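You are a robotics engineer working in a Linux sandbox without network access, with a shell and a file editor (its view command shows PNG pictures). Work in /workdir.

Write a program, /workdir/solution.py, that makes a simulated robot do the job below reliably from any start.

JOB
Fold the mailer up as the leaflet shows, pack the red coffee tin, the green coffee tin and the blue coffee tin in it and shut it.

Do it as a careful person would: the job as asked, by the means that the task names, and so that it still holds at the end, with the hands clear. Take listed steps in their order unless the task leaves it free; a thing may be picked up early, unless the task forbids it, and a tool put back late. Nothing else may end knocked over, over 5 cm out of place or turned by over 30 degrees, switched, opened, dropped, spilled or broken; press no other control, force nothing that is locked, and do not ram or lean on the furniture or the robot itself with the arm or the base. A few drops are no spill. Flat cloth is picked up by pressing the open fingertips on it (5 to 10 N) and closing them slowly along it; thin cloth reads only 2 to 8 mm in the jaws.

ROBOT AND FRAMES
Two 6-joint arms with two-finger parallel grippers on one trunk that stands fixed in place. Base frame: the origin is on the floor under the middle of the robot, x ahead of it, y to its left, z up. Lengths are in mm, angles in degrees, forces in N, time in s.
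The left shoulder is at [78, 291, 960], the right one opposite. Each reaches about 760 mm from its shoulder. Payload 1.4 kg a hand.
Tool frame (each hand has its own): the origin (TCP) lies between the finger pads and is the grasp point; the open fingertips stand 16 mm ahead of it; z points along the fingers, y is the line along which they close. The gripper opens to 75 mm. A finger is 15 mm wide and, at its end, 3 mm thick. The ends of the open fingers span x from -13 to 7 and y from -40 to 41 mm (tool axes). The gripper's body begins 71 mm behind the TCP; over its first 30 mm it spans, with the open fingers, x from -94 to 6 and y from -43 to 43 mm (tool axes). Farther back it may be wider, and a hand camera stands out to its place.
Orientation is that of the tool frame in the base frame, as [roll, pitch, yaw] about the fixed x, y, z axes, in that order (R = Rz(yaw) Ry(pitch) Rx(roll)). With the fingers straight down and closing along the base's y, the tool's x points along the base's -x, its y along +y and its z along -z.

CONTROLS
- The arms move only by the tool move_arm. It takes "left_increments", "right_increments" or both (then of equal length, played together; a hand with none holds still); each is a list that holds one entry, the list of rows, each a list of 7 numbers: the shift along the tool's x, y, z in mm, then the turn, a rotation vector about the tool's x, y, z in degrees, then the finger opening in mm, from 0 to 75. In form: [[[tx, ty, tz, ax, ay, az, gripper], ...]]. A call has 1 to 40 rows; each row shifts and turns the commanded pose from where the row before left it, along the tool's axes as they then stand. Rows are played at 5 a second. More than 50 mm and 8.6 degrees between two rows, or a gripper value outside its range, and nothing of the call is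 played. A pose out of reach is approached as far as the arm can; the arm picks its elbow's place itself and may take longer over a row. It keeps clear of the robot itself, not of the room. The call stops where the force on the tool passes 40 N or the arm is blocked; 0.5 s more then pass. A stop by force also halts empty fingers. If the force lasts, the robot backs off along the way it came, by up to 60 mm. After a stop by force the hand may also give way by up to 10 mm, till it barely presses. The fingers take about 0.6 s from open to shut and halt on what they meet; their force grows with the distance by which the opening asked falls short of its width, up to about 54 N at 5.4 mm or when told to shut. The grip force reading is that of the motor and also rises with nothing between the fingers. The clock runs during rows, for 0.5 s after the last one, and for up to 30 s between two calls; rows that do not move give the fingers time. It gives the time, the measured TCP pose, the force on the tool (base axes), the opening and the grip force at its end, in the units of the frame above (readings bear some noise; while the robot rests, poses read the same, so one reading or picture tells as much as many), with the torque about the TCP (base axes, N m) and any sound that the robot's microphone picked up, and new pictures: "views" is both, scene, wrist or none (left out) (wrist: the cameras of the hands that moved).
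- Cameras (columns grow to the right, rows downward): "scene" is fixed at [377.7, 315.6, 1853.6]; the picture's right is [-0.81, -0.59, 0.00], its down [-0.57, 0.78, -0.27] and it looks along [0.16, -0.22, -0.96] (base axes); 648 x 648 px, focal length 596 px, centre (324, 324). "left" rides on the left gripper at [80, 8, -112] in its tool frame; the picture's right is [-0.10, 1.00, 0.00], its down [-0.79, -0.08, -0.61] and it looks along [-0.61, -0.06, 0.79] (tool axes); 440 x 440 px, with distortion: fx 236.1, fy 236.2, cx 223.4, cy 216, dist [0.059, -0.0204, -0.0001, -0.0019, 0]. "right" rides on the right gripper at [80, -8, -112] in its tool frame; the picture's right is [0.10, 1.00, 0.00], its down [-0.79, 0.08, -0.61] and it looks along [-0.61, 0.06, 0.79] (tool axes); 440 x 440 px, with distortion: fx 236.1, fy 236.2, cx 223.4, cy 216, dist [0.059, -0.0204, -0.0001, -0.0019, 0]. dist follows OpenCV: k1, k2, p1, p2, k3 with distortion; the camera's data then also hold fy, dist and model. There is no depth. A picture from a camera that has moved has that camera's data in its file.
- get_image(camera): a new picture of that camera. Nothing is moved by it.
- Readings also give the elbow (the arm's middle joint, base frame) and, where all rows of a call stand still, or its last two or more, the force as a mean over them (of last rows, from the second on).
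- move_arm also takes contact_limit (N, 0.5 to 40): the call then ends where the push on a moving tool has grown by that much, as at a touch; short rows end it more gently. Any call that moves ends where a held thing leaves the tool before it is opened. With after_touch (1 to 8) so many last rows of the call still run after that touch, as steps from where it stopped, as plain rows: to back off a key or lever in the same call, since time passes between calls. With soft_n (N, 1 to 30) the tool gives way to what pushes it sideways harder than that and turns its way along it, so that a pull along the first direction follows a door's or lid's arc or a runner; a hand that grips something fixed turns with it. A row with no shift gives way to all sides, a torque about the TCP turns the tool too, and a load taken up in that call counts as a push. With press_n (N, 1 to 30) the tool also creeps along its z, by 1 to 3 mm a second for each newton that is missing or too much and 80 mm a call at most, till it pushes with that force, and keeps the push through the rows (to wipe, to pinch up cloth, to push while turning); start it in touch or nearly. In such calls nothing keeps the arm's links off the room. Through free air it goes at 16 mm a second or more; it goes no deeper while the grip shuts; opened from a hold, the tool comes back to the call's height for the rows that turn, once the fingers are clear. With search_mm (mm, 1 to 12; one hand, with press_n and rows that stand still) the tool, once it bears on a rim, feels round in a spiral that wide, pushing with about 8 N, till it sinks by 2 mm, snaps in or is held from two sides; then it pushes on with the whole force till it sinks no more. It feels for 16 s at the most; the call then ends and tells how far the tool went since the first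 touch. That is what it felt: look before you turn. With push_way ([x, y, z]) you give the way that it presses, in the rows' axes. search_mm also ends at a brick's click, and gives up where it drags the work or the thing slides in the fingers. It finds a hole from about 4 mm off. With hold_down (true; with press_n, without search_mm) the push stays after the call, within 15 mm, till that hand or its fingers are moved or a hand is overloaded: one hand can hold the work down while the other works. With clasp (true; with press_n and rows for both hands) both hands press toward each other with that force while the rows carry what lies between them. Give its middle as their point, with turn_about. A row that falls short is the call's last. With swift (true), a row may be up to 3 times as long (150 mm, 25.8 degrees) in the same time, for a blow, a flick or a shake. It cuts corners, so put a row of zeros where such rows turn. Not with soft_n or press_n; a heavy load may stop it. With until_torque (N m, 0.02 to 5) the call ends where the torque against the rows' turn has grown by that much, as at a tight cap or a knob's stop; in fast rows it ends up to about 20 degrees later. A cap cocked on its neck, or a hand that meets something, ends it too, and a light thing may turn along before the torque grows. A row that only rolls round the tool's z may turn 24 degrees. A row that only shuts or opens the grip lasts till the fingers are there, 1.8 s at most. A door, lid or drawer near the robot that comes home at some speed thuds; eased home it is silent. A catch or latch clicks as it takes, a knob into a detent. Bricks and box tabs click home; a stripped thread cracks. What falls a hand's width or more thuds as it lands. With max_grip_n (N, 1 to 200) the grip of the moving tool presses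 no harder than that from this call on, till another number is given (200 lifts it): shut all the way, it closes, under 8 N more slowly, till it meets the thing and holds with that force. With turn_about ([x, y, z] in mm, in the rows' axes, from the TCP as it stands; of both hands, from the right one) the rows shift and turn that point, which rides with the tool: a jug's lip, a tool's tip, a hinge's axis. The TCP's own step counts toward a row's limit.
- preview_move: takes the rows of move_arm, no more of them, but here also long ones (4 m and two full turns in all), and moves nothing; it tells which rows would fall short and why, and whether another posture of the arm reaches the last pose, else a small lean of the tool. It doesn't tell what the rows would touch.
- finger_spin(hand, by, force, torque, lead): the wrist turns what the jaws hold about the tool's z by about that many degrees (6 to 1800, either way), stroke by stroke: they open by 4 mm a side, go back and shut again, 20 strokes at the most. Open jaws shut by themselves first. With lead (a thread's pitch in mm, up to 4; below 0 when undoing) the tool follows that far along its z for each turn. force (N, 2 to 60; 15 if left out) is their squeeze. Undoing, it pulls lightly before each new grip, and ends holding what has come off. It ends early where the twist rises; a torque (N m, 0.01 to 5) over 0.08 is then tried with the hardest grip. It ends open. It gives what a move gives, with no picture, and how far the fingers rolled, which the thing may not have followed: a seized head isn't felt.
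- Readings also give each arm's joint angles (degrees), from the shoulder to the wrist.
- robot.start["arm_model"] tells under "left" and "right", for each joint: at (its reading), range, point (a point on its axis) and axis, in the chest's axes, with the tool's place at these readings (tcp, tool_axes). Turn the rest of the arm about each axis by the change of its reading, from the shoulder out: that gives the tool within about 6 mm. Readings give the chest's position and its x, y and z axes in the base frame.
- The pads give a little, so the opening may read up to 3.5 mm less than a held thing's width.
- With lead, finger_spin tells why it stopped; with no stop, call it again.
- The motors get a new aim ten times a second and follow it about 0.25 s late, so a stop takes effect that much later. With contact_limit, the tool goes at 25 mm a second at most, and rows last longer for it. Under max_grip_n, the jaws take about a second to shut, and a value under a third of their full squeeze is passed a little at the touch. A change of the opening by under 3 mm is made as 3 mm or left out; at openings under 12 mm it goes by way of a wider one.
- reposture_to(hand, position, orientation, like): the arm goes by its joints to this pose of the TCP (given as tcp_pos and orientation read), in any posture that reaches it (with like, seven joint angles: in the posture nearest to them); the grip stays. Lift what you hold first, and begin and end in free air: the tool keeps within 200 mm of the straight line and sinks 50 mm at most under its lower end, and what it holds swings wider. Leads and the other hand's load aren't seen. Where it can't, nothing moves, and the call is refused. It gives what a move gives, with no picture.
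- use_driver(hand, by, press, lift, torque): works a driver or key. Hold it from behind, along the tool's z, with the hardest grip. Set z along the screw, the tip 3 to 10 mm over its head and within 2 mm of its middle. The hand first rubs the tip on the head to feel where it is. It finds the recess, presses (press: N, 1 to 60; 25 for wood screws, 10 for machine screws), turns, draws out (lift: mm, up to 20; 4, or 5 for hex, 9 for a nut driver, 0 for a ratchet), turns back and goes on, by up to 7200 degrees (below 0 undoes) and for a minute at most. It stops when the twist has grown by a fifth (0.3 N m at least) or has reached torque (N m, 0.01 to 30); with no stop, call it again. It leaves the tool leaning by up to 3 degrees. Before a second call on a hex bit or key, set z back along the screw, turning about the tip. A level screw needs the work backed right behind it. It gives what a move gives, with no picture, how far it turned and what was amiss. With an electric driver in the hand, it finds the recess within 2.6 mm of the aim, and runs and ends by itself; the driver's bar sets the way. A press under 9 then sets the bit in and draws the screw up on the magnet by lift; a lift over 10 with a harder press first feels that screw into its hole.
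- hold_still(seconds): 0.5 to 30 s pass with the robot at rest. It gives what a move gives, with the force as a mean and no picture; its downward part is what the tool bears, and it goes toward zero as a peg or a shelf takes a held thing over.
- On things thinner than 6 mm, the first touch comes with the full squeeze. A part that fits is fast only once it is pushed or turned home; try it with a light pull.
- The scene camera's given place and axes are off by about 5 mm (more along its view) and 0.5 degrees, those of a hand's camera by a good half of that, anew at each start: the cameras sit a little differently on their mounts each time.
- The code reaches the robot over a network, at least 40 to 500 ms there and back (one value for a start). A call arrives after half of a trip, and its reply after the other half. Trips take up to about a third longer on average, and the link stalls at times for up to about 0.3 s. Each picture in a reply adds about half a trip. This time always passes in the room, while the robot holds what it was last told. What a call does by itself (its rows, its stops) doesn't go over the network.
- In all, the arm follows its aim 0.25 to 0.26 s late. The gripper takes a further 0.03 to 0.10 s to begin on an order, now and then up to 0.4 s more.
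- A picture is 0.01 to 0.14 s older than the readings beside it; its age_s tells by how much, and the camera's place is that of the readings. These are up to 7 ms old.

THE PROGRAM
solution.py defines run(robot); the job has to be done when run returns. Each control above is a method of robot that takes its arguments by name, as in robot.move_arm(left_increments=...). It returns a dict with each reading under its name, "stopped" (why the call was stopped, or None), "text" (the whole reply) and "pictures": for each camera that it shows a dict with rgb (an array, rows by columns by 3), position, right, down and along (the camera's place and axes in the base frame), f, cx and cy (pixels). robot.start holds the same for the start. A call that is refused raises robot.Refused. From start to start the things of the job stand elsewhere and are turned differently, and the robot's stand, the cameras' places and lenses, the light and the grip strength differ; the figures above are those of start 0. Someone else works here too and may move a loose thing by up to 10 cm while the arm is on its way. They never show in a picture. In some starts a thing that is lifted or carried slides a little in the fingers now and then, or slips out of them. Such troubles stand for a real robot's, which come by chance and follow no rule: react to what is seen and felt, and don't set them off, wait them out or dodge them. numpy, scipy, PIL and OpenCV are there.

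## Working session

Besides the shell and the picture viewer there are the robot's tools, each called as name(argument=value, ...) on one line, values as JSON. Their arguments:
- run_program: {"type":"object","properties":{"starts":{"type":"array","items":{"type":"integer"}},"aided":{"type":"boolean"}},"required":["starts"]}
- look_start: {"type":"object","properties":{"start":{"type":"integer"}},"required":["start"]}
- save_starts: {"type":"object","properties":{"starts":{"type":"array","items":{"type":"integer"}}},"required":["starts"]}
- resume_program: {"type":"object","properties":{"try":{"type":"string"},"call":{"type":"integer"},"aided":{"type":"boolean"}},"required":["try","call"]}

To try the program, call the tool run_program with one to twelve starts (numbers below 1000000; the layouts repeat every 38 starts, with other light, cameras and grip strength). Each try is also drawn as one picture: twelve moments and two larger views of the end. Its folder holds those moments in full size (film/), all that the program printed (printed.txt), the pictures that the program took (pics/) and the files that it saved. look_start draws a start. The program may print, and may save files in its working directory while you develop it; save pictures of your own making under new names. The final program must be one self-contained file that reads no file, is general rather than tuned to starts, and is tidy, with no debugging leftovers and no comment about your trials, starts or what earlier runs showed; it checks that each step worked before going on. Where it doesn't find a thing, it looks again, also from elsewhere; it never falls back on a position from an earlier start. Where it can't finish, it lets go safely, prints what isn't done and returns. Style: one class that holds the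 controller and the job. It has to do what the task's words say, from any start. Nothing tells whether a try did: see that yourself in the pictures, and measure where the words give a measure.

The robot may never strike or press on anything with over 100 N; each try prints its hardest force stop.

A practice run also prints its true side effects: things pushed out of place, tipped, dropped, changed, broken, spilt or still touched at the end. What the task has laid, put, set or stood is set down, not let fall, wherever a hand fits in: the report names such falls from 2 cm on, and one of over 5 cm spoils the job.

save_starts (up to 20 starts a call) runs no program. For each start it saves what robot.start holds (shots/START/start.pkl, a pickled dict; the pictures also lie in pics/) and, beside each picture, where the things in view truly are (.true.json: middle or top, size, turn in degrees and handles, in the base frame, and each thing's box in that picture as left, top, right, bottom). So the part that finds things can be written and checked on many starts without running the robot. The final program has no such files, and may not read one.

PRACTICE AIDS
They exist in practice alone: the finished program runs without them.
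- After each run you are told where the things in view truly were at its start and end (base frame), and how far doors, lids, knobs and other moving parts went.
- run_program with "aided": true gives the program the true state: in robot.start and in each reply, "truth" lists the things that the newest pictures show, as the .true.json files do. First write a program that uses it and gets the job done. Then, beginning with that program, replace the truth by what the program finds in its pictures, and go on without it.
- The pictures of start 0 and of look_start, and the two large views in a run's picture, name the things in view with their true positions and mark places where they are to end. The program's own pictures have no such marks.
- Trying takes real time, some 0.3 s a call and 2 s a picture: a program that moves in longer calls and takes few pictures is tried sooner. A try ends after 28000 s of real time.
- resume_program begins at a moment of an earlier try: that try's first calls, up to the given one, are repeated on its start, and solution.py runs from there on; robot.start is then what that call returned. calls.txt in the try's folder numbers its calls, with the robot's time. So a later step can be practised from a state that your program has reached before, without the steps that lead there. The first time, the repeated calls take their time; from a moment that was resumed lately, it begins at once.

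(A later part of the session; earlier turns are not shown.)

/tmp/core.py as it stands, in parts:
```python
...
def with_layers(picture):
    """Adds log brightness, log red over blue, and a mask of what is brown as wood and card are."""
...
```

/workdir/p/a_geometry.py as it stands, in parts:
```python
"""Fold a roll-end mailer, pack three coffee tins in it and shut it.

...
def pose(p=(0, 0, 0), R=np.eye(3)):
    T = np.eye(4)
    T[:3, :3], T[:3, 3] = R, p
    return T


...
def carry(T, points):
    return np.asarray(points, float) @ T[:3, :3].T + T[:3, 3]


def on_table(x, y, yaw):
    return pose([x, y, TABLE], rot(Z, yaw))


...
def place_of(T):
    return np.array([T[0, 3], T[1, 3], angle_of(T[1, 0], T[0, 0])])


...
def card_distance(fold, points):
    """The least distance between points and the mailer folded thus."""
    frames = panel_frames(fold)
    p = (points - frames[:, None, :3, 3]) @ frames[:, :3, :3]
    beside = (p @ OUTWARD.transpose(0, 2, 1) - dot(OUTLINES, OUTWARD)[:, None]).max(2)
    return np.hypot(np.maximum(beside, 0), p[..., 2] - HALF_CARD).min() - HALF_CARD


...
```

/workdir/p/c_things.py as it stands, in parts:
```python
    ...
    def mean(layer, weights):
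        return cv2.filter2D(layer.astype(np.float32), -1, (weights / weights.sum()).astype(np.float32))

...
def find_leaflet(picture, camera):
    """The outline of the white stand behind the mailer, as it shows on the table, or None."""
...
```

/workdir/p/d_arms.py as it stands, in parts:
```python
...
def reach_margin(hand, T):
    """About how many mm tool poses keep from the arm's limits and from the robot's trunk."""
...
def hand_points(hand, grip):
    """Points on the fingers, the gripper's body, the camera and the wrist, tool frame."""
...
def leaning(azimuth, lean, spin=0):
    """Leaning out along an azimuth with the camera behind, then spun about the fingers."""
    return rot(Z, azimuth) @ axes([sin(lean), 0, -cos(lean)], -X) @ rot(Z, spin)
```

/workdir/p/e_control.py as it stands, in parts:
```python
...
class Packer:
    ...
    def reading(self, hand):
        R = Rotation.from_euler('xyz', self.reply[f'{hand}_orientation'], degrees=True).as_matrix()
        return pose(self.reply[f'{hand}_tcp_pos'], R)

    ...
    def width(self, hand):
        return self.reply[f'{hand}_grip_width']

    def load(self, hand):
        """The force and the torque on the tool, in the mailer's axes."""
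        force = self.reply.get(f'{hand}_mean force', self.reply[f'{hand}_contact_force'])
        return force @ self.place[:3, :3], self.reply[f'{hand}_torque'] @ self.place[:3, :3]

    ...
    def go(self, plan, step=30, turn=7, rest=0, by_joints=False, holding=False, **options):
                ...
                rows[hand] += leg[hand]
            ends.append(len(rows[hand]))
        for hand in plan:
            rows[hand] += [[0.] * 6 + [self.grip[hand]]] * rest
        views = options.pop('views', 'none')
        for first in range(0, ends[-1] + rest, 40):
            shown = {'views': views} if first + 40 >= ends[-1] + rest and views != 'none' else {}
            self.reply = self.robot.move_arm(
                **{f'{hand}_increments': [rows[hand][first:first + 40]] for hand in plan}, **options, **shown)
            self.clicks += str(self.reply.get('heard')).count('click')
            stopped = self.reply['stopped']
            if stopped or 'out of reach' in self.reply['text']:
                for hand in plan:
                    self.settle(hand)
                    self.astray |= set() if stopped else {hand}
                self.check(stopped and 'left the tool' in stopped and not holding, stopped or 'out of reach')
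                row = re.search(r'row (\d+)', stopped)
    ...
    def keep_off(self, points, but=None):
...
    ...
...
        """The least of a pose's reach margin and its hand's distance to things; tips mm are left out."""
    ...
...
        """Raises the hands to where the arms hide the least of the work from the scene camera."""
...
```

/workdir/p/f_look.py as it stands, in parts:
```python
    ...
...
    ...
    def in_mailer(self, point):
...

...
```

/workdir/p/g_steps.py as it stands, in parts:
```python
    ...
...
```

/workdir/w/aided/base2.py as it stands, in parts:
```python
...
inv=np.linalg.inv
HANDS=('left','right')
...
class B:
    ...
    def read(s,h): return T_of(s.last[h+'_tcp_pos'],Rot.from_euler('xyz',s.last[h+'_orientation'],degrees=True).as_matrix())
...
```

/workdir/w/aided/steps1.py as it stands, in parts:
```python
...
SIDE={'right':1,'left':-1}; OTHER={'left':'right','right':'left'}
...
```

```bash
                           arc(85, 50, 90, 0, 4.5)] + [arc(a, 50, a, 0, 5) for a in (100, 115, 130)]}, step=8, rest=1)
        for a, force in ((145, 10), (155, 18), (163, 25)):
            self.go({'right': [arc(a - 3, 50, a, 0, force)]}, step=6, rest=2)
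        self.go({'right': [arc(a, 50) for a in (150, 130, 110, 90, 70, 60)] + [shift(0, -10, 70) @ arc(60, 50).pose]},
                step=15)
        self.unpin('left', (-40, -30, 120))

    def fold_ear(self, hand, wall):
        """Swings an ear far in, so that it stays square when let go."""
        s, f = SIDE[hand], 1 if wall == 'back' else -1
        hinge, flat, inward = np.array([105 * s, 67.3 * f, 23.5]), s * X, -f * Y

        def arc(a):
            R = (across_jaws(hand, np.interp(a, [40, 160], [58, 50]), np.interp(a, [40, 160], [25, 52]))
                 if wall == 'back' else along_jaws(hand, 40, np.interp(a, [60, 160], [5, -12])))
            return tip_at(hinge + 42 * (flat * cos(a) + inward * sin(a)) + 4 * (flat * sin(a) - inward * cos(a)), R)

        path = ([(215, 0, 90), (205, 105, 45), (185, 120, 24), (140, 120, 24)] if wall == 'back' else
                [(140, -127, 100), (140, -127, 24)])
        path = [tip_at([s * x, y, z], arc(0)[:3, :3]) for x, y, z in path]
        self.travel({hand: path[0]})
        self.pin_floor(OTHER[hand], 40, 18)
        self.expect({f'{hand} {wall} ear': 80}, 40)
        self.go({hand: path[1:]})
        self.go({hand: [arc(a) for a in np.linspace(-32, 160, 12)]}, step=14, rest=1)
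        self.go({hand: [arc(a) for a in np.linspace(160, 65, 5)[1:]] + [shift(s * 50, -f * 10, 70) @ arc(65)]}, step=20)
        self.unpin_floor(OTHER[hand])

    def square_wall(self, wall):
        """Nudges a wall upright again that its ears have pushed outward."""
        f, x = (1, 92) if wall == 'back' else (-1, 50)
        R = across_jaws('right', 58) if wall == 'back' else along_jaws('right', 25, 15)
        path = [tip_at([x, f * (73.5 + 44 * cos(a)), 1.5 + 44 * sin(a)], R) for a in (60, 85, 105)]
        path = ([tip_at([205, 0, 110], R), tip_at([205, 100, 50], R)] if wall == 'back' else
                [shift(0, 0, 60) @ path[0]]) + path
        self.travel({'right': path[0]})
        self.pin_floor('left', 50, 18)
        self.expect({wall: 89}, 8)
        self.go({'right': path[1:] + path[-2::-1]}, step=15)
        self.unpin_floor('left')

    def flatten_wing(self, hand):
        """Pushes a lifted wing back into the plane of the upright lid."""
        def at(x, y):
            return tip_at([SIDE[hand] * x, y, 135], across_jaws(hand, 50, 0, 10))

        self.travel({hand: at(140, 5)})
        self.expect({f'{hand} wing': 0}, 10)
        self.go({hand: [at(140, 35), at(140, 60), at(138, 85)]}, step=12, rest=1)
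        self.go({hand: [at(140, 40), at(160, 5)]}, step=20)

    def roll_side(self, hand):
        """Raises a side wall, rolls its inner wall over the ears and presses the tabs home."""
        s = SIDE[hand]
        upper = np.sign(across_jaws(hand, 50)[2, 1])

        def tool(x, z, lean, pitch, at=TIP):
            return tip_at([s * x, -22, z], across_jaws(hand, lean) @ rot(Y, -pitch), at)

        def rise(a, radius, lean, pitch=0, inward=0, onward=0):
            return Way(tool(108.3 + radius * cos(a), 1.5 + radius * sin(a), lean, pitch), 0,
                       rot(Y, -s * (a + 8)) @ [-s * inward, 0, onward])

        def roll(a):
            """One finger pushes the inner wall round while the other backs the outer wall."""
            x = 108.3 - 6.8 * sin(a / 2) - 42 * sin(a) + 3 * cos(a)
            z = 64.6 + 6.8 * cos(a / 2) + 42 * cos(a) + 3 * sin(a)
            span = np.array([111.5 - x, z - np.interp(a, [90, 120, 150, 180], [42, 38, 28, 22.6])])
            grip, lean = (64 * a / 60, 50) if a < 60 else (norm(span) - 2.8, angle_of(span[1], span[0]))
            return Way(tool(x, z, lean, np.interp(a, [0, 60], [10, 22]), [2.5, upper * (grip / 2 + 1.4), 13]), grip)

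        entry = rise(0, 142, 28).pose
        self.travel({hand: shift(0, 0, 70) @ entry})
        self.pin_floor(OTHER[hand], 35 if self.locked() else 50, 18)
        if self.fold[f'{hand} wing'] > 6:
            self.flatten_wing(hand)
            self.travel({hand: shift(0, 0, 70) @ entry})
        self.expect({f'{hand} wall': 45, f'{hand} top': 40, f'{hand} inner': 30}, 25)
        self.go({hand: [rise(4, 142, 28), rise(1, 140, 28)]}, step=15, rest=1)
        self.go({hand: [rise(1, 130, 28), rise(1, 129, 28, 0, 3)]}, step=5, rest=1)
        self.go({hand: [rise(8, 127, 30, 0, 3, 1), rise(16, 124, 36, 0, 3, 1.5), rise(28, 119, 44, 0, 2, 1.5)]}, step=7)
        self.go({hand: [rise(42, 112, 52), rise(55, 110, 54), rise(70, 110, 53, 5), rise(80, 112, 50, 10), roll(0)]},
                step=14, rest=1)
        self.go({hand: [roll(a) for a in (*range(15, 151, 15), 160)]}, step=6, rest=1)
        T, clicks = shift(0, 0, 8) @ roll(180).pose, self.clicks
        self.go({hand: [Way(T, 0)]}, step=6, rest=5, max_grip_n=28)
        rocked = about(np.array([s * 111, 0, 30]), Y, s * 11) @ T
        for _ in range(4):
            self.go({hand: [rocked, rocked, rocked, T]}, turn=2.5, rest=2, max_grip_n=28)
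            if self.width(hand) < 10.5:
                break
        self.go({hand: [T]}, rest=2, max_grip_n=14)
        for force in (20, 26):
            self.go({hand: [Way(T, 0, -force * Z)]}, step=4, rest=3)
            if self.clicks > clicks:
                break
        T = shift(0, 0, -4) @ T
        self.go({hand: [T]}, step=4)
        if self.clicks > clicks or self.rehearsal is not None:
            self.expect({'front': 90, 'back': 90, **{f'{hand} {k}': a for k, a in LOCKED.items()}}, 0)
        self.go({hand: [Way(T, 34), T, shift(0, 0, 50) @ T, shift(s * 30, -45, 100) @ T]}, step=20, max_grip_n=200)
        self.unpin_floor(OTHER[hand])

    # ------------------------------------------------------------ packing

    def best_grasp(self, hand, middle, lean, turns, grip, colour):
        """The room and the pose of the best grasp of an upright tin, of those with these azimuths."""
        def rated(turn):
            T = pose(middle, leaning(turn, lean))
            room = min(self.room(hand, shift(0, 0, z) @ T, grip, 12, but=colour) for z in (0, 85))
            return min(room, 12) - .02 * abs(turn - np.mean(turns)), T

        return max(map(rated, turns), key=lambda grasp: grasp[0])

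    def plan_carry(self, colour):
        """The hand, and the poses at which it takes a tin and sets it down.

        A tin that is too far off to go straight into the mailer is first brought nearer.
        """
        middle = carry(inv(self.place), self.tins[colour]) - (TIN_HEIGHT / 2 - 7) * Z

        def on_top(hand, middle, lean):
            ahead = joints(hand, self.place @ pose(middle, axes(-Z, X)))[0] - place_of(self.place)[2]
            return self.best_grasp(hand, middle, lean, ahead + np.arange(-60, 61, 15), 75, colour)

        def inside(hand, lean):
            return self.best_grasp(hand, [*SPOTS[colour], TIN_HEIGHT / 2 + 9], lean,
                                   90 + 90 * SIDE[hand] + np.arange(-30, 31, 10), 68, colour)

        takes = [(hand, lean, *on_top(hand, middle, lean)) for hand in HANDS for lean in range(0, 51, 5)]
        plans = [(min(room, there) - .05 * lean, hand, take, put) for hand, lean, room, take in takes if room > 0
                 for there, put in [inside(hand, lean)]]
        if plans and max(plan[0] for plan in plans) > 3:
            return max(plans, key=lambda plan: plan[0])[1:]
        hand, lean, room, take = max(takes, key=lambda t: t[2] - .15 * t[1])
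        self.check(room > -3, f'the {colour} tin is out of reach')
        spots = [carry(inv(self.place), [x, y, TABLE + TIN_HEIGHT / 2 + 6])
                 for x in np.arange(self.nearest + 70, 520, 30) for y in self.place[1, 3] - SIDE[hand] * np.arange(200, 381, 30)]
        spots = [p for p in spots if self.keep_off(carry(self.place, p - [0, 0, 20])) > TIN_RADIUS + 15]
        self.check(spots, 'there is no room to set the tin down')
        return hand, take, max((on_top(hand, p, lean) for p in spots), key=lambda g: g[0] - .005 * norm(g[1][:2, 3]))[1]

    def pack(self, colour):
        """Carries a tin into the mailer, or nearer to it."""
        if colour not in self.tins:
            self.search_tins(colour)
        hand, take, put = self.plan_carry(colour)
        aside = SIDE[hand] * max(240, SIDE[hand] * take[0, 3])
        way = [pose([aside, np.clip(take[1, 3], -25, 150), 115], take[:3, :3]),
               pose([SIDE[hand] * 210, -25, 115], put[:3, :3]), pose([put[0, 3], -25, 115], put[:3, :3])]
        inward = self.in_mailer(put[:3, 3])
        self.travel({hand: shift(0, 0, 40) @ way[0]}, 75)
        self.travel({hand: shift(0, 0, 70) @ take}, 75, rest=1, views='wrist')
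        take = pose(self.tin_offset(hand, colour)) @ take
        self.go({hand: [shift(0, 0, 70) @ take, shift(0, 0, 25) @ take, take]}, step=15, rest=2)
        self.go({hand: [Way(grip=0)]}, rest=6, max_grip_n=30)
        self.check(abs(self.width(hand) - 2 * TIN_RADIUS) < 6, f'the {colour} tin was missed')
        del self.tins[colour]
        self.go({hand: [shift(0, 0, 33) @ take, shift(0, 0, 80) @ take]}, step=15, holding=True)
        self.go({hand: (way if inward else []) + [shift(0, 0, 75) @ put]}, by_joints=True, holding=True)
        self.check(self.width(hand) > 2 * TIN_RADIUS - 8, f'the {colour} tin was lost')
        self.go({hand: [shift(0, 0, 14) @ put, shift(0, 0, 5) @ put]}, step=15, rest=1, holding=True)
        self.go({hand: [put]}, step=3, rest=2, holding=True)
        self.check(self.width(hand) > 2 * TIN_RADIUS - 8, f'the {colour} tin was lost')
        if inward:
            self.packed[colour] = self.now(hand)[:2, 3]
        self.go({hand: [Way(grip=68)]}, rest=3, max_grip_n=200)
        self.go({hand: [shift(0, 0, 65) @ put] + (way[:0:-1] if inward else [])})

    # ------------------------------------------------------------ shutting

    def lid_frame(self, angle=None):
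        """What takes a point of the upright lid to its place at this angle, or as the lid stands."""
        return about(np.array([0, 66.5, 64.5]), X, self.fold['lid'] if angle is None else angle)

    def fold_wing(self, hand):
        """Takes a wing by its faces and turns it in, then pushes it far over."""
        s, lid = SIDE[hand], self.lid_frame()
        hinge, finger = np.array([97.2 * s, 67.5, 132]), np.sign(along_jaws(hand, 0)[1, 1])
        start = np.clip(self.fold[f'{hand} wing'], 0, 70)

        def out(a):
            return np.array([s * cos(a), -sin(a), 0])

        def held(a):
            return lid @ tip_at(hinge + 30 * out(a), along_jaws(hand, 58, 0, a))

        def pushed(a, force=3.5):
            grip = np.interp(a, [75, 100], [10, 30])
            at = np.array([2.5, finger * (grip / 2 + 1.4), 14])
            spot = hinge + np.interp(a, [75, 105], [32, 42]) * out(a) + 3 * out(a - 90) + [0, np.interp(a, [100, 160], [0, 6]), -4]
            return Way(lid @ tip_at(spot, along_jaws(hand, 58, 0, np.interp(a, [75, 130], [70, 80])), at),
                       grip, force * out(a + 90), at)

        self.travel({hand: held(start) @ shift(0, 0, -50)}, 50)
        self.pin_tin(OTHER[hand])
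        self.expect({f'{hand} wing': 91}, 35)
        self.go({hand: [held(start)]}, step=20, rest=1)
        self.go({hand: [Way(grip=0)]}, rest=5, max_grip_n=20)
        self.go({hand: [held(a) for a in np.linspace(start, 70, 8)]}, rest=1)
        self.go({hand: [pushed(a) for a in np.linspace(80, 172, 12)]}, step=10, rest=2, max_grip_n=200)
        last = pushed(100).pose
        self.go({hand: [pushed(a, 0) for a in np.linspace(154, 100, 4)]
                 + [shift(s * 12, -8, 0) @ last, shift(s * 25, -55, 25) @ last]}, step=20)
        self.travel({hand: tip_at([s * 215, -65, 150], along_jaws(hand, 20))})
        self.unpin_tin(OTHER[hand])

    def fold_tuck(self):
        """Takes the tuck flap by its faces and rolls it over."""
        hinge, lid, start = np.array([0, 66.5, 191.5]), self.fold['lid'], np.clip(self.fold['tuck'], 0, 50)
        upright = tip_at(hinge + [62, 0, 30], axes([-cos(35), 0, -sin(35)], -Z))

        def held(tuck, lid):
            return self.lid_frame(lid) @ about(hinge, X, tuck) @ upright

        self.travel({'right': held(start, lid) @ shift(0, 0, -70)}, 50)
        self.pin_tin('left')
        self.expect({'tuck': 50}, 25, {'lid': 8})
        self.go({'right': [held(start, lid)]}, step=20, rest=1)
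        self.go({'right': [Way(grip=0)]}, rest=5, max_grip_n=25)
        self.go({'right': [held(start + (70 - start) * t, lid * (1 - t)) for t in np.linspace(.1, 1, 10)]
                 + [held(85, -5), held(95, -12), held(103, -18)]}, rest=1)
        self.go({'right': [held(90, -10), held(70, 0), held(52, 3)]}, rest=1)
        self.go({'right': [Way(grip=36), Way(grip=36), held(52, 3) @ shift(0, 0, -55)]}, max_grip_n=200)
        self.unpin_tin('left')

    def shut_lid(self):
        """Bends the tuck flap in with one finger, brings the lid down with the other and presses it home."""
        hinge, finger = np.array([35, 66.5, 64.5]), np.sign(along_jaws('right', 0)[1, 1])

        def out(a):
            return np.array([0, -sin(a), cos(a)])

        def wedged(lid, tuck, ahead, gap, force=0, off=3):
            spot = hinge + 127 * out(lid) + 45 * out(lid + tuck) + off * out(lid + tuck - 90)
            grip = (3 + gap - dot(spot - hinge, out(lid - 90))) / cos(lid - ahead) - 2.8
            at = np.array([2.5, -finger * (grip / 2 + 1.4), 14])
            return Way(tip_at(spot, along_jaws('right', 20, ahead), at), grip, -force * out(lid), at)

        def pressed(lid, ahead=5, grip=75, force=0):
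            at = np.array([2.5, finger * (grip / 2 + 1.4), 14])
            return Way(tip_at(hinge + 96 * out(lid) + 3 * out(lid - 90), along_jaws('right', 20, ahead), at),
                       grip, force * out(lid + 90), at)

        first = wedged(1, 50, 14, 14, 0, 22)
        self.travel({'right': shift(70, 0, 10) @ first.pose}, first.grip)
        self.pin_tin('left')
        self.expect({'lid': 90, 'tuck': 90}, 40)
        self.go({'right': [first]})
        self.go({'right': [wedged(1, 50, 12, 14), wedged(4, 56, 11, 12, 3), wedged(8, 72, 9, 10, 5),
                           wedged(12, 92, 7, 7, 5), wedged(15, 106, 5, 3, 5), wedged(17, 119, 3, -1, 5)]}, step=6, rest=1)
        self.unpin_tin('left')
        for angles, force in (((28, 40), 4), ((50, 58), 3), ((63, 68), 2)):
            self.go({'right': [wedged(a, 119, a - 14, -1, force) for a in angles]}, step=5.5, turn=4, rest=1)
        self.go({'right': [pressed(70, 40, 44, 3), pressed(72, 25, 52, 4), pressed(74, force=4)]}, step=5, turn=4, rest=1)
        self.go({'right': [pressed(a, force=5) for a in (78, 84, 88)]}, step=5, rest=1)
        self.go({'right': [pressed(89, force=14)]}, step=5, rest=3)
        self.go({'right': [pressed(89), pressed(80), pressed(50), shift(120, 0, 60) @ pressed(50).pose]}, step=8)

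    # ------------------------------------------------------------ the job

    def steps(self):
        """The steps in their order, each with how it is done and how it is seen to be done."""
        def step(name, act, *what, **least):
            return name, lambda: act(*what), least

        steps = [(f'lift the {name} edge', partial(self.lift_edge, name), partial(self.done.__contains__, name))
                 for name in EDGES]

        def add(name, act, crease, least):
            steps.append((name, act, lambda: self.fold[crease] > least))

        add('raise the back wall', self.raise_back, 'back', 42)
        add('crease the back wall', self.crease_back, 'back', 70)
        add('raise the front wall', self.raise_front, 'front', 70)
        for hand in HANDS[::-1]:
            for wall in ('back', 'front'):
                add(f'fold the {hand} {wall} ear', partial(self.fold_ear, hand, wall), f'{hand} {wall} ear', 62)
        for wall in ('back', 'front'):
            add(f'square the {wall} wall', partial(self.square_wall, wall), wall, 84)
        for hand in HANDS[::-1]:
            add(f'lock the {hand} side', partial(self.roll_side, hand), f'{hand} inner', 85)
        steps += [(f'pack the {colour} tin', partial(self.pack, colour), partial(self.packed.__contains__, colour))
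                  for colour in COLOURS]
        for hand in HANDS:
            add(f'fold the {hand} wing', partial(self.fold_wing, hand), f'{hand} wing', 80)
        add('fold the tuck flap', self.fold_tuck, 'tuck', 35)
        add('shut the lid', self.shut_lid, 'lid', 85)
        return steps

    def see_to(self, name, act, is_done):
        """Does a step, and does it again until a look shows that it has worked."""
        for _ in range(TRIES):
            if is_done():
                return
            try:
                self.bring_to_station(name)
                act()
            except RuntimeError as trouble:
                print(f'{name}: {trouble}')
                self.let_go()
            self.look()
        if not is_done():
            raise LookupError(f'could not {name}')

    def work(self):
        steps = self.steps()
        try:
            self.calibrate()
            self.rehearse()
            while steps:
                self.see_to(*steps[0])
                steps.pop(0)
            print('The mailer is folded, packed and shut.')
        except (LookupError, RuntimeError, self.robot.Refused) as trouble:
            self.let_go()
            print(f'Stopped: {trouble}. Not done: {", ".join(name for name, _, _ in steps)}.')


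def run(robot):
    Packer(robot).work()
E
python3 - <<'E'
import re
p='/workdir/p/g_steps.py'; s=open(p).read()
s=s.replace('''        def step(name, act, *what, **least):
            return name, lambda: act(*what), least

''','')
open(p,'w').write(s)

p='/workdir/p/a_geometry.py'; s=open(p).read()
s=s.replace("from collections import Counter, namedtuple\n","from collections import Counter, namedtuple\nfrom functools import partial\n")
open(p,'w').write(s)

p='/workdir/p/e_control.py'; s=open(p).read()
s=s.replace("""LOCKED = {""","""EDGES = {'right inner': (238, 0), 'front': (-55, -128.7), 'left inner': (-238, 0), 'left wing': (-150, 195)}
TRIES = 5
LOCKED = {""")
s=s.replace("""        self.doubt, self.otherwise = {}, []                 # what the last step may have left
        self.creased, self.locked = set(), set()
        self.tins, self.board, self.leaflet = {}, None, None
""","""        self.doubt = {}                                     # about what the last step has left
        self.done = set()                                   # the edges that have been lifted
        self.tins, self.packed = {}, {}                     # loose: base frame; packed: mailer's frame
        self.board, self.leaflet = None, None
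""")
s=s.replace("        self.tries = Counter()\n","")
a=s.index("    def keep_off"); b=s.index("    def route")
s=s[:a]+'''    def keep_off(self, points, but=None):
        """How far each point (base frame) keeps from the loose tins, their board and the leaflet."""
        flat, height = points[..., :2], points[..., 2] - TABLE
        gaps = [tin_distance(top, points) for colour, top in self.tins.items() if colour != but]
        if self.board is not None:
            gaps.append(np.hypot(np.maximum(outside(self.board, flat), 0), np.maximum(height - BOARD_HEIGHT, 0)))
        if self.leaflet is not None:
            gaps.append(outside(self.leaflet, flat - height[..., None] * [.3, 0]))
        return np.min(gaps + [np.full(height.shape, 999.)], 0)

    def room(self, hand, T, grip=0, tips=0, place=None, but=None):
        """The least of a pose's reach margin and its hand's distance to things; tips mm are left out."""
        place = self.place if place is None else place
        points = hand_points(hand, grip)
        T = place @ T
        points = np.r_[carry(T, points[points[:, 2] <= 14 - tips]), arm_points(hand, T)]
        near = carry(inv(place), points)
        return min(reach_margin(hand, T), self.keep_off(points, but).min(), near[:, 2].min(),
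                   card_distance(self.fold, near),
                   *(tin_distance([*spot, TIN_HEIGHT + 3], near).min() for spot in self.packed.values()))

'''+s[b:]
a=s.index("    def home(")
s=s[:a].rstrip()+"\n\n"
open(p,'w').write(s)

p='/workdir/p/c_things.py'; s=open(p).read()
s=s.replace('''def top_view(''','''def tin_distance(top, points):
    return np.hypot(np.maximum(norm(points[..., :2] - top[:2], axis=-1) - TIN_RADIUS, 0),
                    np.maximum(points[..., 2] - top[2], 0))


def top_view(''',1)
open(p,'w').write(s)

p='/workdir/p/d_arms.py'; s=open(p).read()
a=s.index("def motor_points"); b=s.index("def tip_at")
s=s[:a]+'''def arm_points(hand, T):
    """Points on the wrist motor, which juts out sideways, and under the forearm, base frame."""
    q = joints(hand, T)
    (_, elbow, bend, wrist), across = arm_chain(hand, q)[0], bearings(q[0])[1]
    out = unit(np.cross(T[:3, 2], across))
    ring = np.arange(0, 360, 45)[:, None]
    motor = [wrist + out * length + 31 * (across * cos(ring) + np.cross(out, across) * sin(ring)) for length in (50, 82)]
    under = unit(np.cross(across, bend - elbow))
    return np.concatenate(motor + [p + 42 * (across * cos(ring) + under * sin(ring)) for p in np.linspace(elbow, bend, 6)])


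'''+s[b:]
s=s.replace("def hand_points(hand, grip):","@cache\ndef hand_points(hand, grip):")
open(p,'w').write(s)
p='/workdir/p/a_geometry.py'; s=open(p).read()
s=s.replace("from functools import partial","from functools import cache, partial")
open(p,'w').write(s)

p='/workdir/p/f_look.py'; s=open(p).read()
a=s.index("    def find_tins")
s=s[:a]+'''    def find_tins(self, picture, camera):
        """Updates the tins that this picture shows, and finds their board while they stand in a row."""
        xs, ys = np.arange(180, 800, 1.5), np.arange(-560, 420, 1.5)
        lids = [lid for lid in find_lids(picture, camera, xs, ys, BOARD_HEIGHT + TIN_HEIGHT, 3) if lid[0] > .9]
        if len(lids) == 3 and not self.locked():
            places = np.array([place for _, place, _ in lids])
            _, extent, (along, across) = np.linalg.svd(places - places.mean(0))
            if abs(extent[0] - 134) < 8 and extent[1] < 5 or self.board is None:
                self.board = np.array([places.mean(0) + a * along + b * across
                                       for a, b in ((145, 55), (145, -55), (-145, -55), (-145, 55))])
        named = []
        for _, place, (r, g, b) in sorted(lids, key=lambda lid: -np.ptp(lid[2])):
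            likeness = {'red': r - g - .1, 'green': g - max(r, b) + .05, 'blue': b - g}
            colour = max((c for c in COLOURS if c not in named), key=likeness.get)
            named.append(colour)
            top = np.r_[place, TABLE + BOARD_HEIGHT + TIN_HEIGHT]
            inside = self.in_mailer(carry(inv(self.place), top))
            if self.board is None or outside(self.board, place) > 0:
                top += (top - camera[:3, 3]) * (BOARD_HEIGHT - 3 * inside) / (camera[2, 3] - top[2])
            self.tins.pop(colour, None)
            self.packed.pop(colour, None)
            if inside:
                self.packed[colour] = carry(inv(self.place), top)[:2]
            else:
                self.tins[colour] = top

    def search_tins(self, colour):
        """Looks over the table with the hands' cameras for a tin that the scene camera doesn't show."""
        for hand in HANDS[::-1]:
            for azimuth in (15, -15, -45):
                T = tool_at(hand, np.array([-SIDE[hand] * azimuth, 15, 75, 85, 0, 0.]))
                self.travel({hand: inv(self.place) @ T}, 75, rest=1, views='wrist')
                picture = self.reply['pictures'][hand]
                self.find_tins(picture, self.hand_camera(hand, picture))
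                if colour in self.tins:
                    return self.park()
                self.check(colour not in self.packed, f'the {colour} tin is in the mailer already')
            self.park()
        raise LookupError(f'the {colour} tin was not found')

    def tin_offset(self, hand, colour):
        """How far a tin stands from where it was thought, as the hand above it sees it."""
        picture, top = self.reply['pictures'][hand], self.tins[colour]
        ticks = np.arange(-62, 62.1, 1)
        (score, place, _), = find_lids(picture, self.hand_camera(hand, picture),
                                       top[0] + ticks, top[1] + ticks, top[2] - TABLE, 1)
        self.check(score > .7 and norm(place - top[:2]) < 22, f'the {colour} tin is not where it was')
        return np.r_[place - top[:2], 0] @ self.place[:3, :3]

    def locked(self):
        return [hand for hand in HANDS if self.fold[f'{hand} inner'] > 85]

    def in_mailer(self, point):
        return len(self.locked()) == 2 and abs(point[0]) < 100 and abs(point[1]) < 66

    def expect(self, angles, doubt, others=()):
        """Notes what a step should leave of these creases, and the doubt about them and others."""
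        self.fold.update(angles)
        self.doubt.update(dict.fromkeys(angles, doubt), **dict(others))

    def usual_doubt(self):
        """The creases that may have been nudged since the last look."""
        doubt = {'lid': 5, 'tuck': 4, 'left wing': 8, 'right wing': 8} if self.fold['back'] > 30 else {}
        for wall in ('front', 'back'):
            if self.fold[wall] > 30 and not self.locked():
                doubt[wall] = 6
            for hand in set(HANDS) - set(self.locked()):
                if self.fold[wall] > 30:
                    doubt[f'{hand} {wall} ear'] = 10
        return doubt

    def look(self):
        """Parks the arms and finds the mailer's place and creases, and the tins."""
        doubt = {name: d for name, d in {**self.usual_doubt(), **self.doubt}.items() if d}
        for azimuths, reach in ((PARKS, 120), ((70,), 240), ((20,), 240)):
            self.park(azimuths)
            self.picture = self.snap()
            place, fold, errors, agree = fit_mailer(self.picture, self.camera, self.place, self.fold, doubt, reach)
            if agree > .55:
                self.place, self.fold, self.doubt = place, fold, {}
                self.find_tins(self.picture, self.camera)
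                return
            doubt = {name: max(d, 20) for name, d in doubt.items()}
        raise LookupError('the mailer was lost from sight')

    def confirm(self):
        """Makes sure that the mailer still lies where it was last seen."""
        if self.rehearsal is None:
            picture, view = self.snap(), inv(self.place) @ self.camera
            moved = search_place(picture, view, self.fold, 110, range(-20, 21, 4))
            here, there = (np.nansum(support(picture, inv(T) @ view, self.fold, 3)) for T in (np.eye(4), moved))
            self.check(there < here + 30, 'the mailer has been moved')

    # ------------------------------------------------------------ where the mailer lies for each step

    def rehearse(self):
        """Runs through the steps without moving, and notes each one's poses and the room it takes."""
        kept = {k: getattr(self, k).copy() for k in ('target', 'grip', 'fold', 'doubt', 'done')}
        self.fold = dict.fromkeys(self.fold, 0.)
        for name, act, _ in self.steps()[len(EDGES):]:
            self.rehearsal, points = [], [mark_points(panel_frames(self.fold))]
            if act.func == self.pack:
                self.travel({'right': pose([*SPOTS[act.args[0]], z], along_jaws('right', 20, 0, 10)) for z in (100,)}, 68)
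            else:
                act()
            for hand, start, end, grip in self.rehearsal:
                whole = twist(inv(start) @ end)
                points += [carry(start @ motion(whole * t), hand_points(hand, round(grip)))
                           for t in np.linspace(1, 0, 1 + int(norm(whole[:3]) / 12))]
            points = np.concatenate(points)
            points = points[np.argsort(points[:, 2])]
            points = points[np.unique(np.round(points[:, :2] / 10), axis=0, return_index=True)[1]]
            poses = {hand: np.array([r[2] for r in self.rehearsal if r[0] == hand]) for hand in HANDS}
            self.stages[name] = poses, points[points[:, 2] < 110]
        self.__dict__.update(kept, rehearsal=None)

    def stage_margins(self, name, places):
        """For each place of the mailer, the least margin of the arms and of the room in this step."""
        poses, points = self.stages[name]
        frames = np.array([on_table(*p) for p in places])
        margins = np.min([reach_margin(hand, frames[:, None] @ T).min(1) for hand, T in poses.items() if len(T)], 0)
        margins = np.minimum(margins, places[:, 0] - self.nearest + 25)
        for i in np.nonzero(margins > -15)[0]:
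            margins[i] = min(margins[i], self.keep_off(carry(frames[i], points)).min())
        return margins

    def choose_station(self, name):
        """Where to move the mailer for this step, or None if it lies well enough."""
        here, order = place_of(self.place), list(self.stages)
        name = name if name in order else order[0]
        margin = self.stage_margins(name, here[None])[0]
        if margin >= 12:
            return None
        score = np.minimum(self.stage_margins(name, STATIONS), 28)
        if score.max() < margin + 7:
            return None
        near = np.nonzero(score > max(score.max() - 10, margin + 5))[0]
        value, last = score[near] - .02 * norm((STATIONS[near] - here) * [1, 1, 2], axis=1), score[near]
        for later in order[order.index(name) + 1:][:7]:
            last = np.minimum(last, self.stage_margins(later, STATIONS[near]))
            value += .3 * np.clip(last, 0, 24)
        outline = mark_points(panel_frames(self.fold))

        def free(a, b):
            return min(self.keep_off(carry(on_table(*(a + (b - a) * t)), outline)).min() for t in np.linspace(0, 1, 8))

        enough = min(6, free(here, here) - 1)
        for station in STATIONS[near[np.argsort(-value)]]:
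            if free(here, station) >= enough:
                return station
        detours = [here + [dx, dy, 0] for dy in (30, 60, 90) for dx in (0, -30)]
        best = STATIONS[near[value.argmax()]]
        return max(detours, key=lambda via: min(free(here, via), free(via, best), 10))
'''
s=s.replace("            self.find_tins()\n","            self.find_tins(self.picture, self.camera)\n")
s=s.replace("for azimuths in ((45, 70, 20, -50), (70,), (20,)):","for azimuths in (PARKS, (70,), (20,)):")
open(p,'w').write(s)
p='/workdir/p/e_control.py'; s=open(p).read()
s=s.replace("def park(self, azimuths=(45, 70, 20, -50)):","def park(self, azimuths=PARKS):").replace("TRIES = 5\n","TRIES = 5\nPARKS = (45, 70, 20, -50)   # how far an arm may be swung outward to clear the view\n")
open(p,'w').write(s)
p='/workdir/p/g_steps.py'; s=open(p).read()
s=s.replace("""        def add(name, act, crease, least):
            steps.append((name, act, lambda""","""        def add(name, act, crease, least):
            steps.append((name, partial(act), lambda""")
s=s.replace("partial(self.done.__contains__, name))","lambda name=name: name in self.done)").replace("partial(self.packed.__contains__, colour))","lambda colour=colour: colour in self.packed)")
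open(p,'w').write(s)
E
cat p/[a-g]_*.py > /tmp/core.py; python3 -c "
import sys; sys.path.insert(0,'/tmp'); import core; print('ok')"; wc /tmp/core.py
```

```text
ok
 1677 11155 86661 /tmp/core.py
```

```bash
cd /workdir; cat > w/mock2.py <<'E'
"""Offline dry run of the real program: perfect tracking, no physics, looks replaced by what is expected."""
import sys,pickle,json,time,glob
exec(''.join(open(f).read() for f in sorted(glob.glob('/workdir/p/[a-g]_*.py'))))
np.set_printoptions(formatter={'float':lambda x:f'{x:.0f}'})
class Mock:
    class Refused(Exception): pass
    def __init__(s,st): s.start=st; s.st=dict(st); s.calls=0; s.wide=None
    def move_arm(s,**kw):
        s.st=dict(s.st,heard='click'); s.calls+=1
        for h in HANDS:
            if h+'_increments' not in kw: continue
            p=np.array(s.st[h+'_tcp_pos']); R=Rotation.from_euler('xyz',s.st[h+'_orientation'],degrees=True)
            rows=kw[h+'_increments'][0]; assert 1<=len(rows)<=40
            for r in rows:
                assert norm(r[:3])<=50 and norm(r[3:6])<=8.6 and 0<=r[6]<=75,r
                p=p+R.apply(r[:3]); R=R*Rotation.from_rotvec(r[3:6],degrees=True)
                T=pose(p,R.as_matrix()); s.note(h,T,r[6])
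            s.st[h+'_tcp_pos']=p; s.st[h+'_orientation']=R.as_euler('xyz',degrees=True)
            g=kw.get('max_grip_n'); s.wide=s.wide if g is None else {11:68,25:10,28:10,14:10,30:53,20:2,200:None}[g]
            s.st[h+'_grip_width']=max(rows[-1][6],s.wide or 0)
        s.st['time_s']+=len(rows)*.2+.7
        return s.st
    def reposture_to(s,**kw): return s.st
class Dry(Packer):
    def calibrate(s):
        t=json.load(open(f'/workdir/shots/{s.n}/pics/000_scene.true.json'))['things']
        m=[x for x in t if x['name']=='mailer'][0]; s.place=on_table(*m['centre'][:2],m['yaw']); s.nearest=m['centre'][0]-70
        s.picture=with_layers(s.robot.start['pictures']['scene']); s.find_tins(s.picture,s.camera); s.leaflet=pickle.load(open('/workdir/w/leaf.pkl','rb'))[s.n] if 0 else find_leaflet(s.picture,s.camera)
        if len(s.tins)<3:
            P=np.array([x['centre'] for x in t if x['name']=='coffee tin'],float); print('  tins',len(s.tins),len(P))
            if len(P)==3:
                s.tins={c:np.r_[p[:2],787] for c,p in zip(COLOURS,P)}; _,_,(al,ac)=np.linalg.svd(P[:,:2]-P[:,:2].mean(0)); s.board=np.array([P[:,:2].mean(0)+a*al+b*ac for a,b in((145,55),(145,-55),(-145,-55),(-145,55))])
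        s.park()
    def look(s): s.park(); s.doubt={}
    def confirm(s): pass
    def tin_offset(s,h,c): return np.zeros(3)
    def plan_carry(s,c):
        h,take,put=super().plan_carry(c); s.cur=c; ins=s.in_mailer(put[:3,3])
        s.out.append(f'{c}:{h[0]}{np.degrees(np.arccos(-take[2,2])):.0f}'+('' if ins else '>table'))
        s.staged=None if ins else (c,carry(s.place,put[:3,3]+[0,0,12.5]))
        return h,take,put
    def pack(s,c):
        super().pack(c); s.cur=None
        if s.staged: s.tins[c]=s.staged[1]
    def see_to(s,name,act,done):
        s.name=name; super().see_to(name,act,done)
    def choose_station(s,name):
        st=super().choose_station(name)
        if st is not None: s.out.append(f'[{name[:22]}: {st}]')
        return st
def one(n):
    t0=time.time(); r=Mock(pickle.load(open(f'/workdir/shots/{n}/start.pkl','rb'))); d=Dry(r); d.n=n; d.out=[]; d.cur=None; d.name='cal'; worst={}
    def note(h,T,g):
        P=hand_points(h,round(g)); P=np.r_[carry(T,P),arm_points(h,T)]
        for k,v in(('reach',reach_margin(h,T)),('off',d.keep_off(P,d.cur).min())):
            if v<5 and v<worst.get((d.name,h[0],k),99): worst[d.name,h[0],k]=v
    r.note=note; d.work()
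    print(n,f'calls {r.calls} t {r.st["time_s"]:.0f} cpu {time.time()-t0:.0f}',*d.out); 
    if worst: print('     ',*[f'{a}/{b}/{c}:{v:.0f};' for (a,b,c),v in worst.items()])
for n in sys.argv[1:]: one(int(n))
E
timeout 500 python3 w/mock2.py 14 2>&1 | tail -20
```

```text
The mailer is folded, packed and shut.
14 calls 305 t 920 cpu 19 [lift the right inner e: [410 80 -85]] [square the back wall: [360 80 -85]] red:r25 green:r20>table green:l25 blue:r40>table blue:r0
      lift the right inner edge/r/off:3;
```

```bash
cd /workdir; cat > /tmp/d1.py <<'E'
import sys
sys.argv=sys.argv[:1]
exec(open('/workdir/w/mock2.py').read())
old=Dry.plan_carry
def pc(s,c):
    for hand in HANDS:
      print(c,hand,place_of(s.place))
      for lean in (0,10,15,20,25,30,35,40):
        o=[]
        for turn in 90+90*SIDE[hand]+np.arange(-30,31,15):
            rr=[]
            for z in(0,40,85):
                T=pose([*SPOTS[c],27.5+z],leaning(turn,lean)); P=hand_points(hand,68); P=P[P[:,2]<=2]; A=carry(inv(s.place),arm_points(hand,s.place@T)); N=np.r_[carry(T,P),A]
                rr.append([reach_margin(hand,s.place@T),card_distance(s.fold,carry(T,P)),card_distance(s.fold,A)])
            o.append(np.min(rr,0))
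        print('  ',lean,*o)
    if c=='green': raise SystemExit
    return old(s,c)
Dry.plan_carry=pc
one(14)
E
python3 /tmp/d1.py
```

```text
red left [360 80 -85]
   0 [112 -1 18] [114 -0 7] [112 10 1] [110 10 2] [108 1 0]
   10 [107 -1 0] [127 1 0] [134 10 0] [134 8 -0] [110 -1 0]
   15 [99 0 -0] [132 3 -1] [140 10 1] [130 7 2] [103 2 2]
   20 [91 1 -1] [137 4 1] [139 10 1] [126 6 -1] [98 2 2]
   25 [83 -0 1] [133 5 2] [139 10 1] [124 5 1] [94 -0 9]
   30 [74 -0 0] [126 2 1] [131 10 -0] [117 2 4] [91 -0 17]
   35 [64 -1 0] [119 -1 -1] [124 5 -1] [106 -1 9] [88 -1 25]
   40 [53 -1 -1] [112 -1 2] [117 1 1] [96 -0 17] [81 -1 35]
red right [360 80 -85]
   0 [-44 -1 6] [-41 -1 15] [-36 0 24] [-28 -1 32] [-19 -1 38]
   10 [-4 -1 13] [-4 -1 14] [-4 2 15] [-4 -1 16] [-3 -1 18]
   15 [16 -0 9] [15 -0 9] [13 6 9] [9 -0 9] [4 -0 9]
   20 [37 -1 13] [34 2 8] [29 10 3] [21 2 -1] [12 -1 -1]
   25 [58 -1 22] [54 5 13] [46 10 4] [34 5 -0] [19 -1 3]
   30 [79 2 31] [74 4 18] [62 10 4] [46 6 1] [26 1 -1]
   35 [100 -1 39] [93 3 23] [79 10 5] [58 7 -1] [32 -1 0]
   40 [107 -0 48] [112 1 27] [95 2 5] [70 2 1] [38 -1 1]
green left [360 80 -85]
   0 [88 -1 34] [84 -1 23] [77 0 11] [72 -1 4] [68 -1 6]
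   10 [103 -1 15] [107 -1 13] [107 2 12] [107 -1 11] [107 -1 11]
   15 [109 -0 5] [118 -0 4] [122 6 4] [125 -0 4] [114 -0 4]
   20 [115 -1 -1] [129 2 -1] [137 10 0] [137 2 5] [108 -1 10]
   25 [120 -1 1] [140 5 1] [149 10 0] [134 5 10] [104 -1 19]
   30 [124 1 -0] [150 6 0] [148 10 1] [132 4 15] [101 2 28]
   35 [121 -1 -0] [153 7 1] [147 10 0] [130 3 19] [98 -1 36]
   40 [116 -1 -1] [155 2 2] [147 2 0] [129 1 23] [96 -0 44]
green right [360 80 -85]
   0 [40 1 -1] [45 10 5] [51 10 -1] [60 -0 10] [69 -1 21]
   10 [78 -1 -1] [78 8 -0] [78 10 0] [79 1 1] [79 -1 4]
   15 [97 2 -1] [95 7 -0] [92 10 -0] [88 3 0] [83 0 1]
   20 [117 2 6] [113 6 2] [106 10 -1] [97 4 -0] [87 1 3]
   25 [124 -0 15] [130 5 6] [120 10 -1] [106 5 1] [90 -0 -0]
   30 [121 -0 23] [145 2 10] [133 10 0] [114 2 1] [93 -0 0]
   35 [119 -1 31] [144 -1 14] [147 5 1] [122 -1 2] [95 -1 -1]
   40 [117 -1 39] [143 -0 19] [155 1 5] [130 -1 -1] [95 -1 -0]
```

```bash
cd /workdir; cat > /tmp/d2.py <<'E'
import sys
sys.argv=sys.argv[:1]
exec(open('/workdir/w/mock2.py').read())
s=Dry(Mock(pickle.load(open(f'/workdir/shots/14/start.pkl','rb'))))
s.fold.update({'front':90,'back':90,**{f'{h} {k}':a for k,a in LOCKED.items() for h in HANDS}})
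hand='right'
for st in((406,40,-90),(360,80,-85),(400,60,-100),(400,100,-105)):
  s.place=on_table(*st); print(st)
  for u0,us,vs in(('L',(-62,-56,-50),(-24,-18,-12,-6)),('R',(50,56,62),(-24,-18,-12,-6)),('M',(0,),(-24,-12,0)),('B',(0,),(12,20))):
    o=[]
    for lean in (10,20,30,40):
        b=max((min(s.room(hand,pose([u,v,27.5+z],leaning(turn,lean)),68,12) for z in(0,40,85)),u,v,turn) for u in us for v in vs for turn in range(70,211,10))
        o.append(f'{lean}: {b[0]:.0f} ({b[1]},{b[2]}) t{b[3]}')
    print('  ',u0,*o,sep='   ')
E
python3 /tmp/d2.py
```

```text
(406, 40, -90)
     L   10: 4 (-50,-18) t180   20: 7 (-50,-12) t90   30: 7 (-50,-6) t150   40: 7 (-50,-6) t90
     R   10: 2 (62,-6) t170   20: 7 (50,-12) t90   30: 7 (50,-6) t160   40: 7 (50,-6) t90
     M   10: 3 (0,0) t180   20: 19 (0,-24) t90   30: 21 (0,-12) t90   40: 19 (0,0) t90
     B   10: -0 (0,20) t180   20: 1 (0,12) t110   30: 2 (0,12) t110   40: 16 (0,12) t90
(360, 80, -85)
     L   10: 4 (-50,-18) t180   20: 7 (-50,-12) t90   30: 7 (-62,-6) t170   40: 7 (-50,-6) t90
     R   10: 4 (50,-18) t180   20: 7 (50,-12) t90   30: 7 (50,-6) t160   40: 7 (50,-6) t90
     M   10: 3 (0,0) t170   20: 19 (0,-24) t90   30: 21 (0,-12) t90   40: 19 (0,0) t90
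     B   10: 0 (0,20) t180   20: 1 (0,12) t110   30: 2 (0,12) t70   40: 16 (0,12) t90
(400, 60, -100)
     L   10: -8 (-50,-24) t70   20: 10 (-50,-12) t180   30: 12 (-56,-6) t170   40: 7 (-50,-12) t90
     R   10: 5 (50,-12) t180   20: 7 (62,-12) t170   30: 9 (50,-6) t170   40: 7 (50,-6) t90
     M   10: 8 (0,-12) t180   20: 19 (0,-24) t90   30: 21 (0,-12) t90   40: 19 (0,0) t90
     B   10: 2 (0,12) t190   20: 2 (0,20) t180   30: 2 (0,20) t180   40: 16 (0,12) t90
(400, 100, -105)
     L   10: -43 (-50,-24) t70   20: -2 (-50,-24) t160   30: 13 (-62,-6) t180   40: 5 (-50,-6) t100
     R   10: 10 (62,-12) t180   20: 10 (50,-6) t170   30: 11 (50,-6) t170   40: 7 (50,-6) t90
     M   10: 2 (0,-24) t90   20: 17 (0,-24) t90   30: 21 (0,-12) t90   40: 19 (0,0) t90
     B   10: -12 (0,12) t70   20: 1 (0,12) t110   30: 3 (0,12) t180   40: 16 (0,12) t90
```

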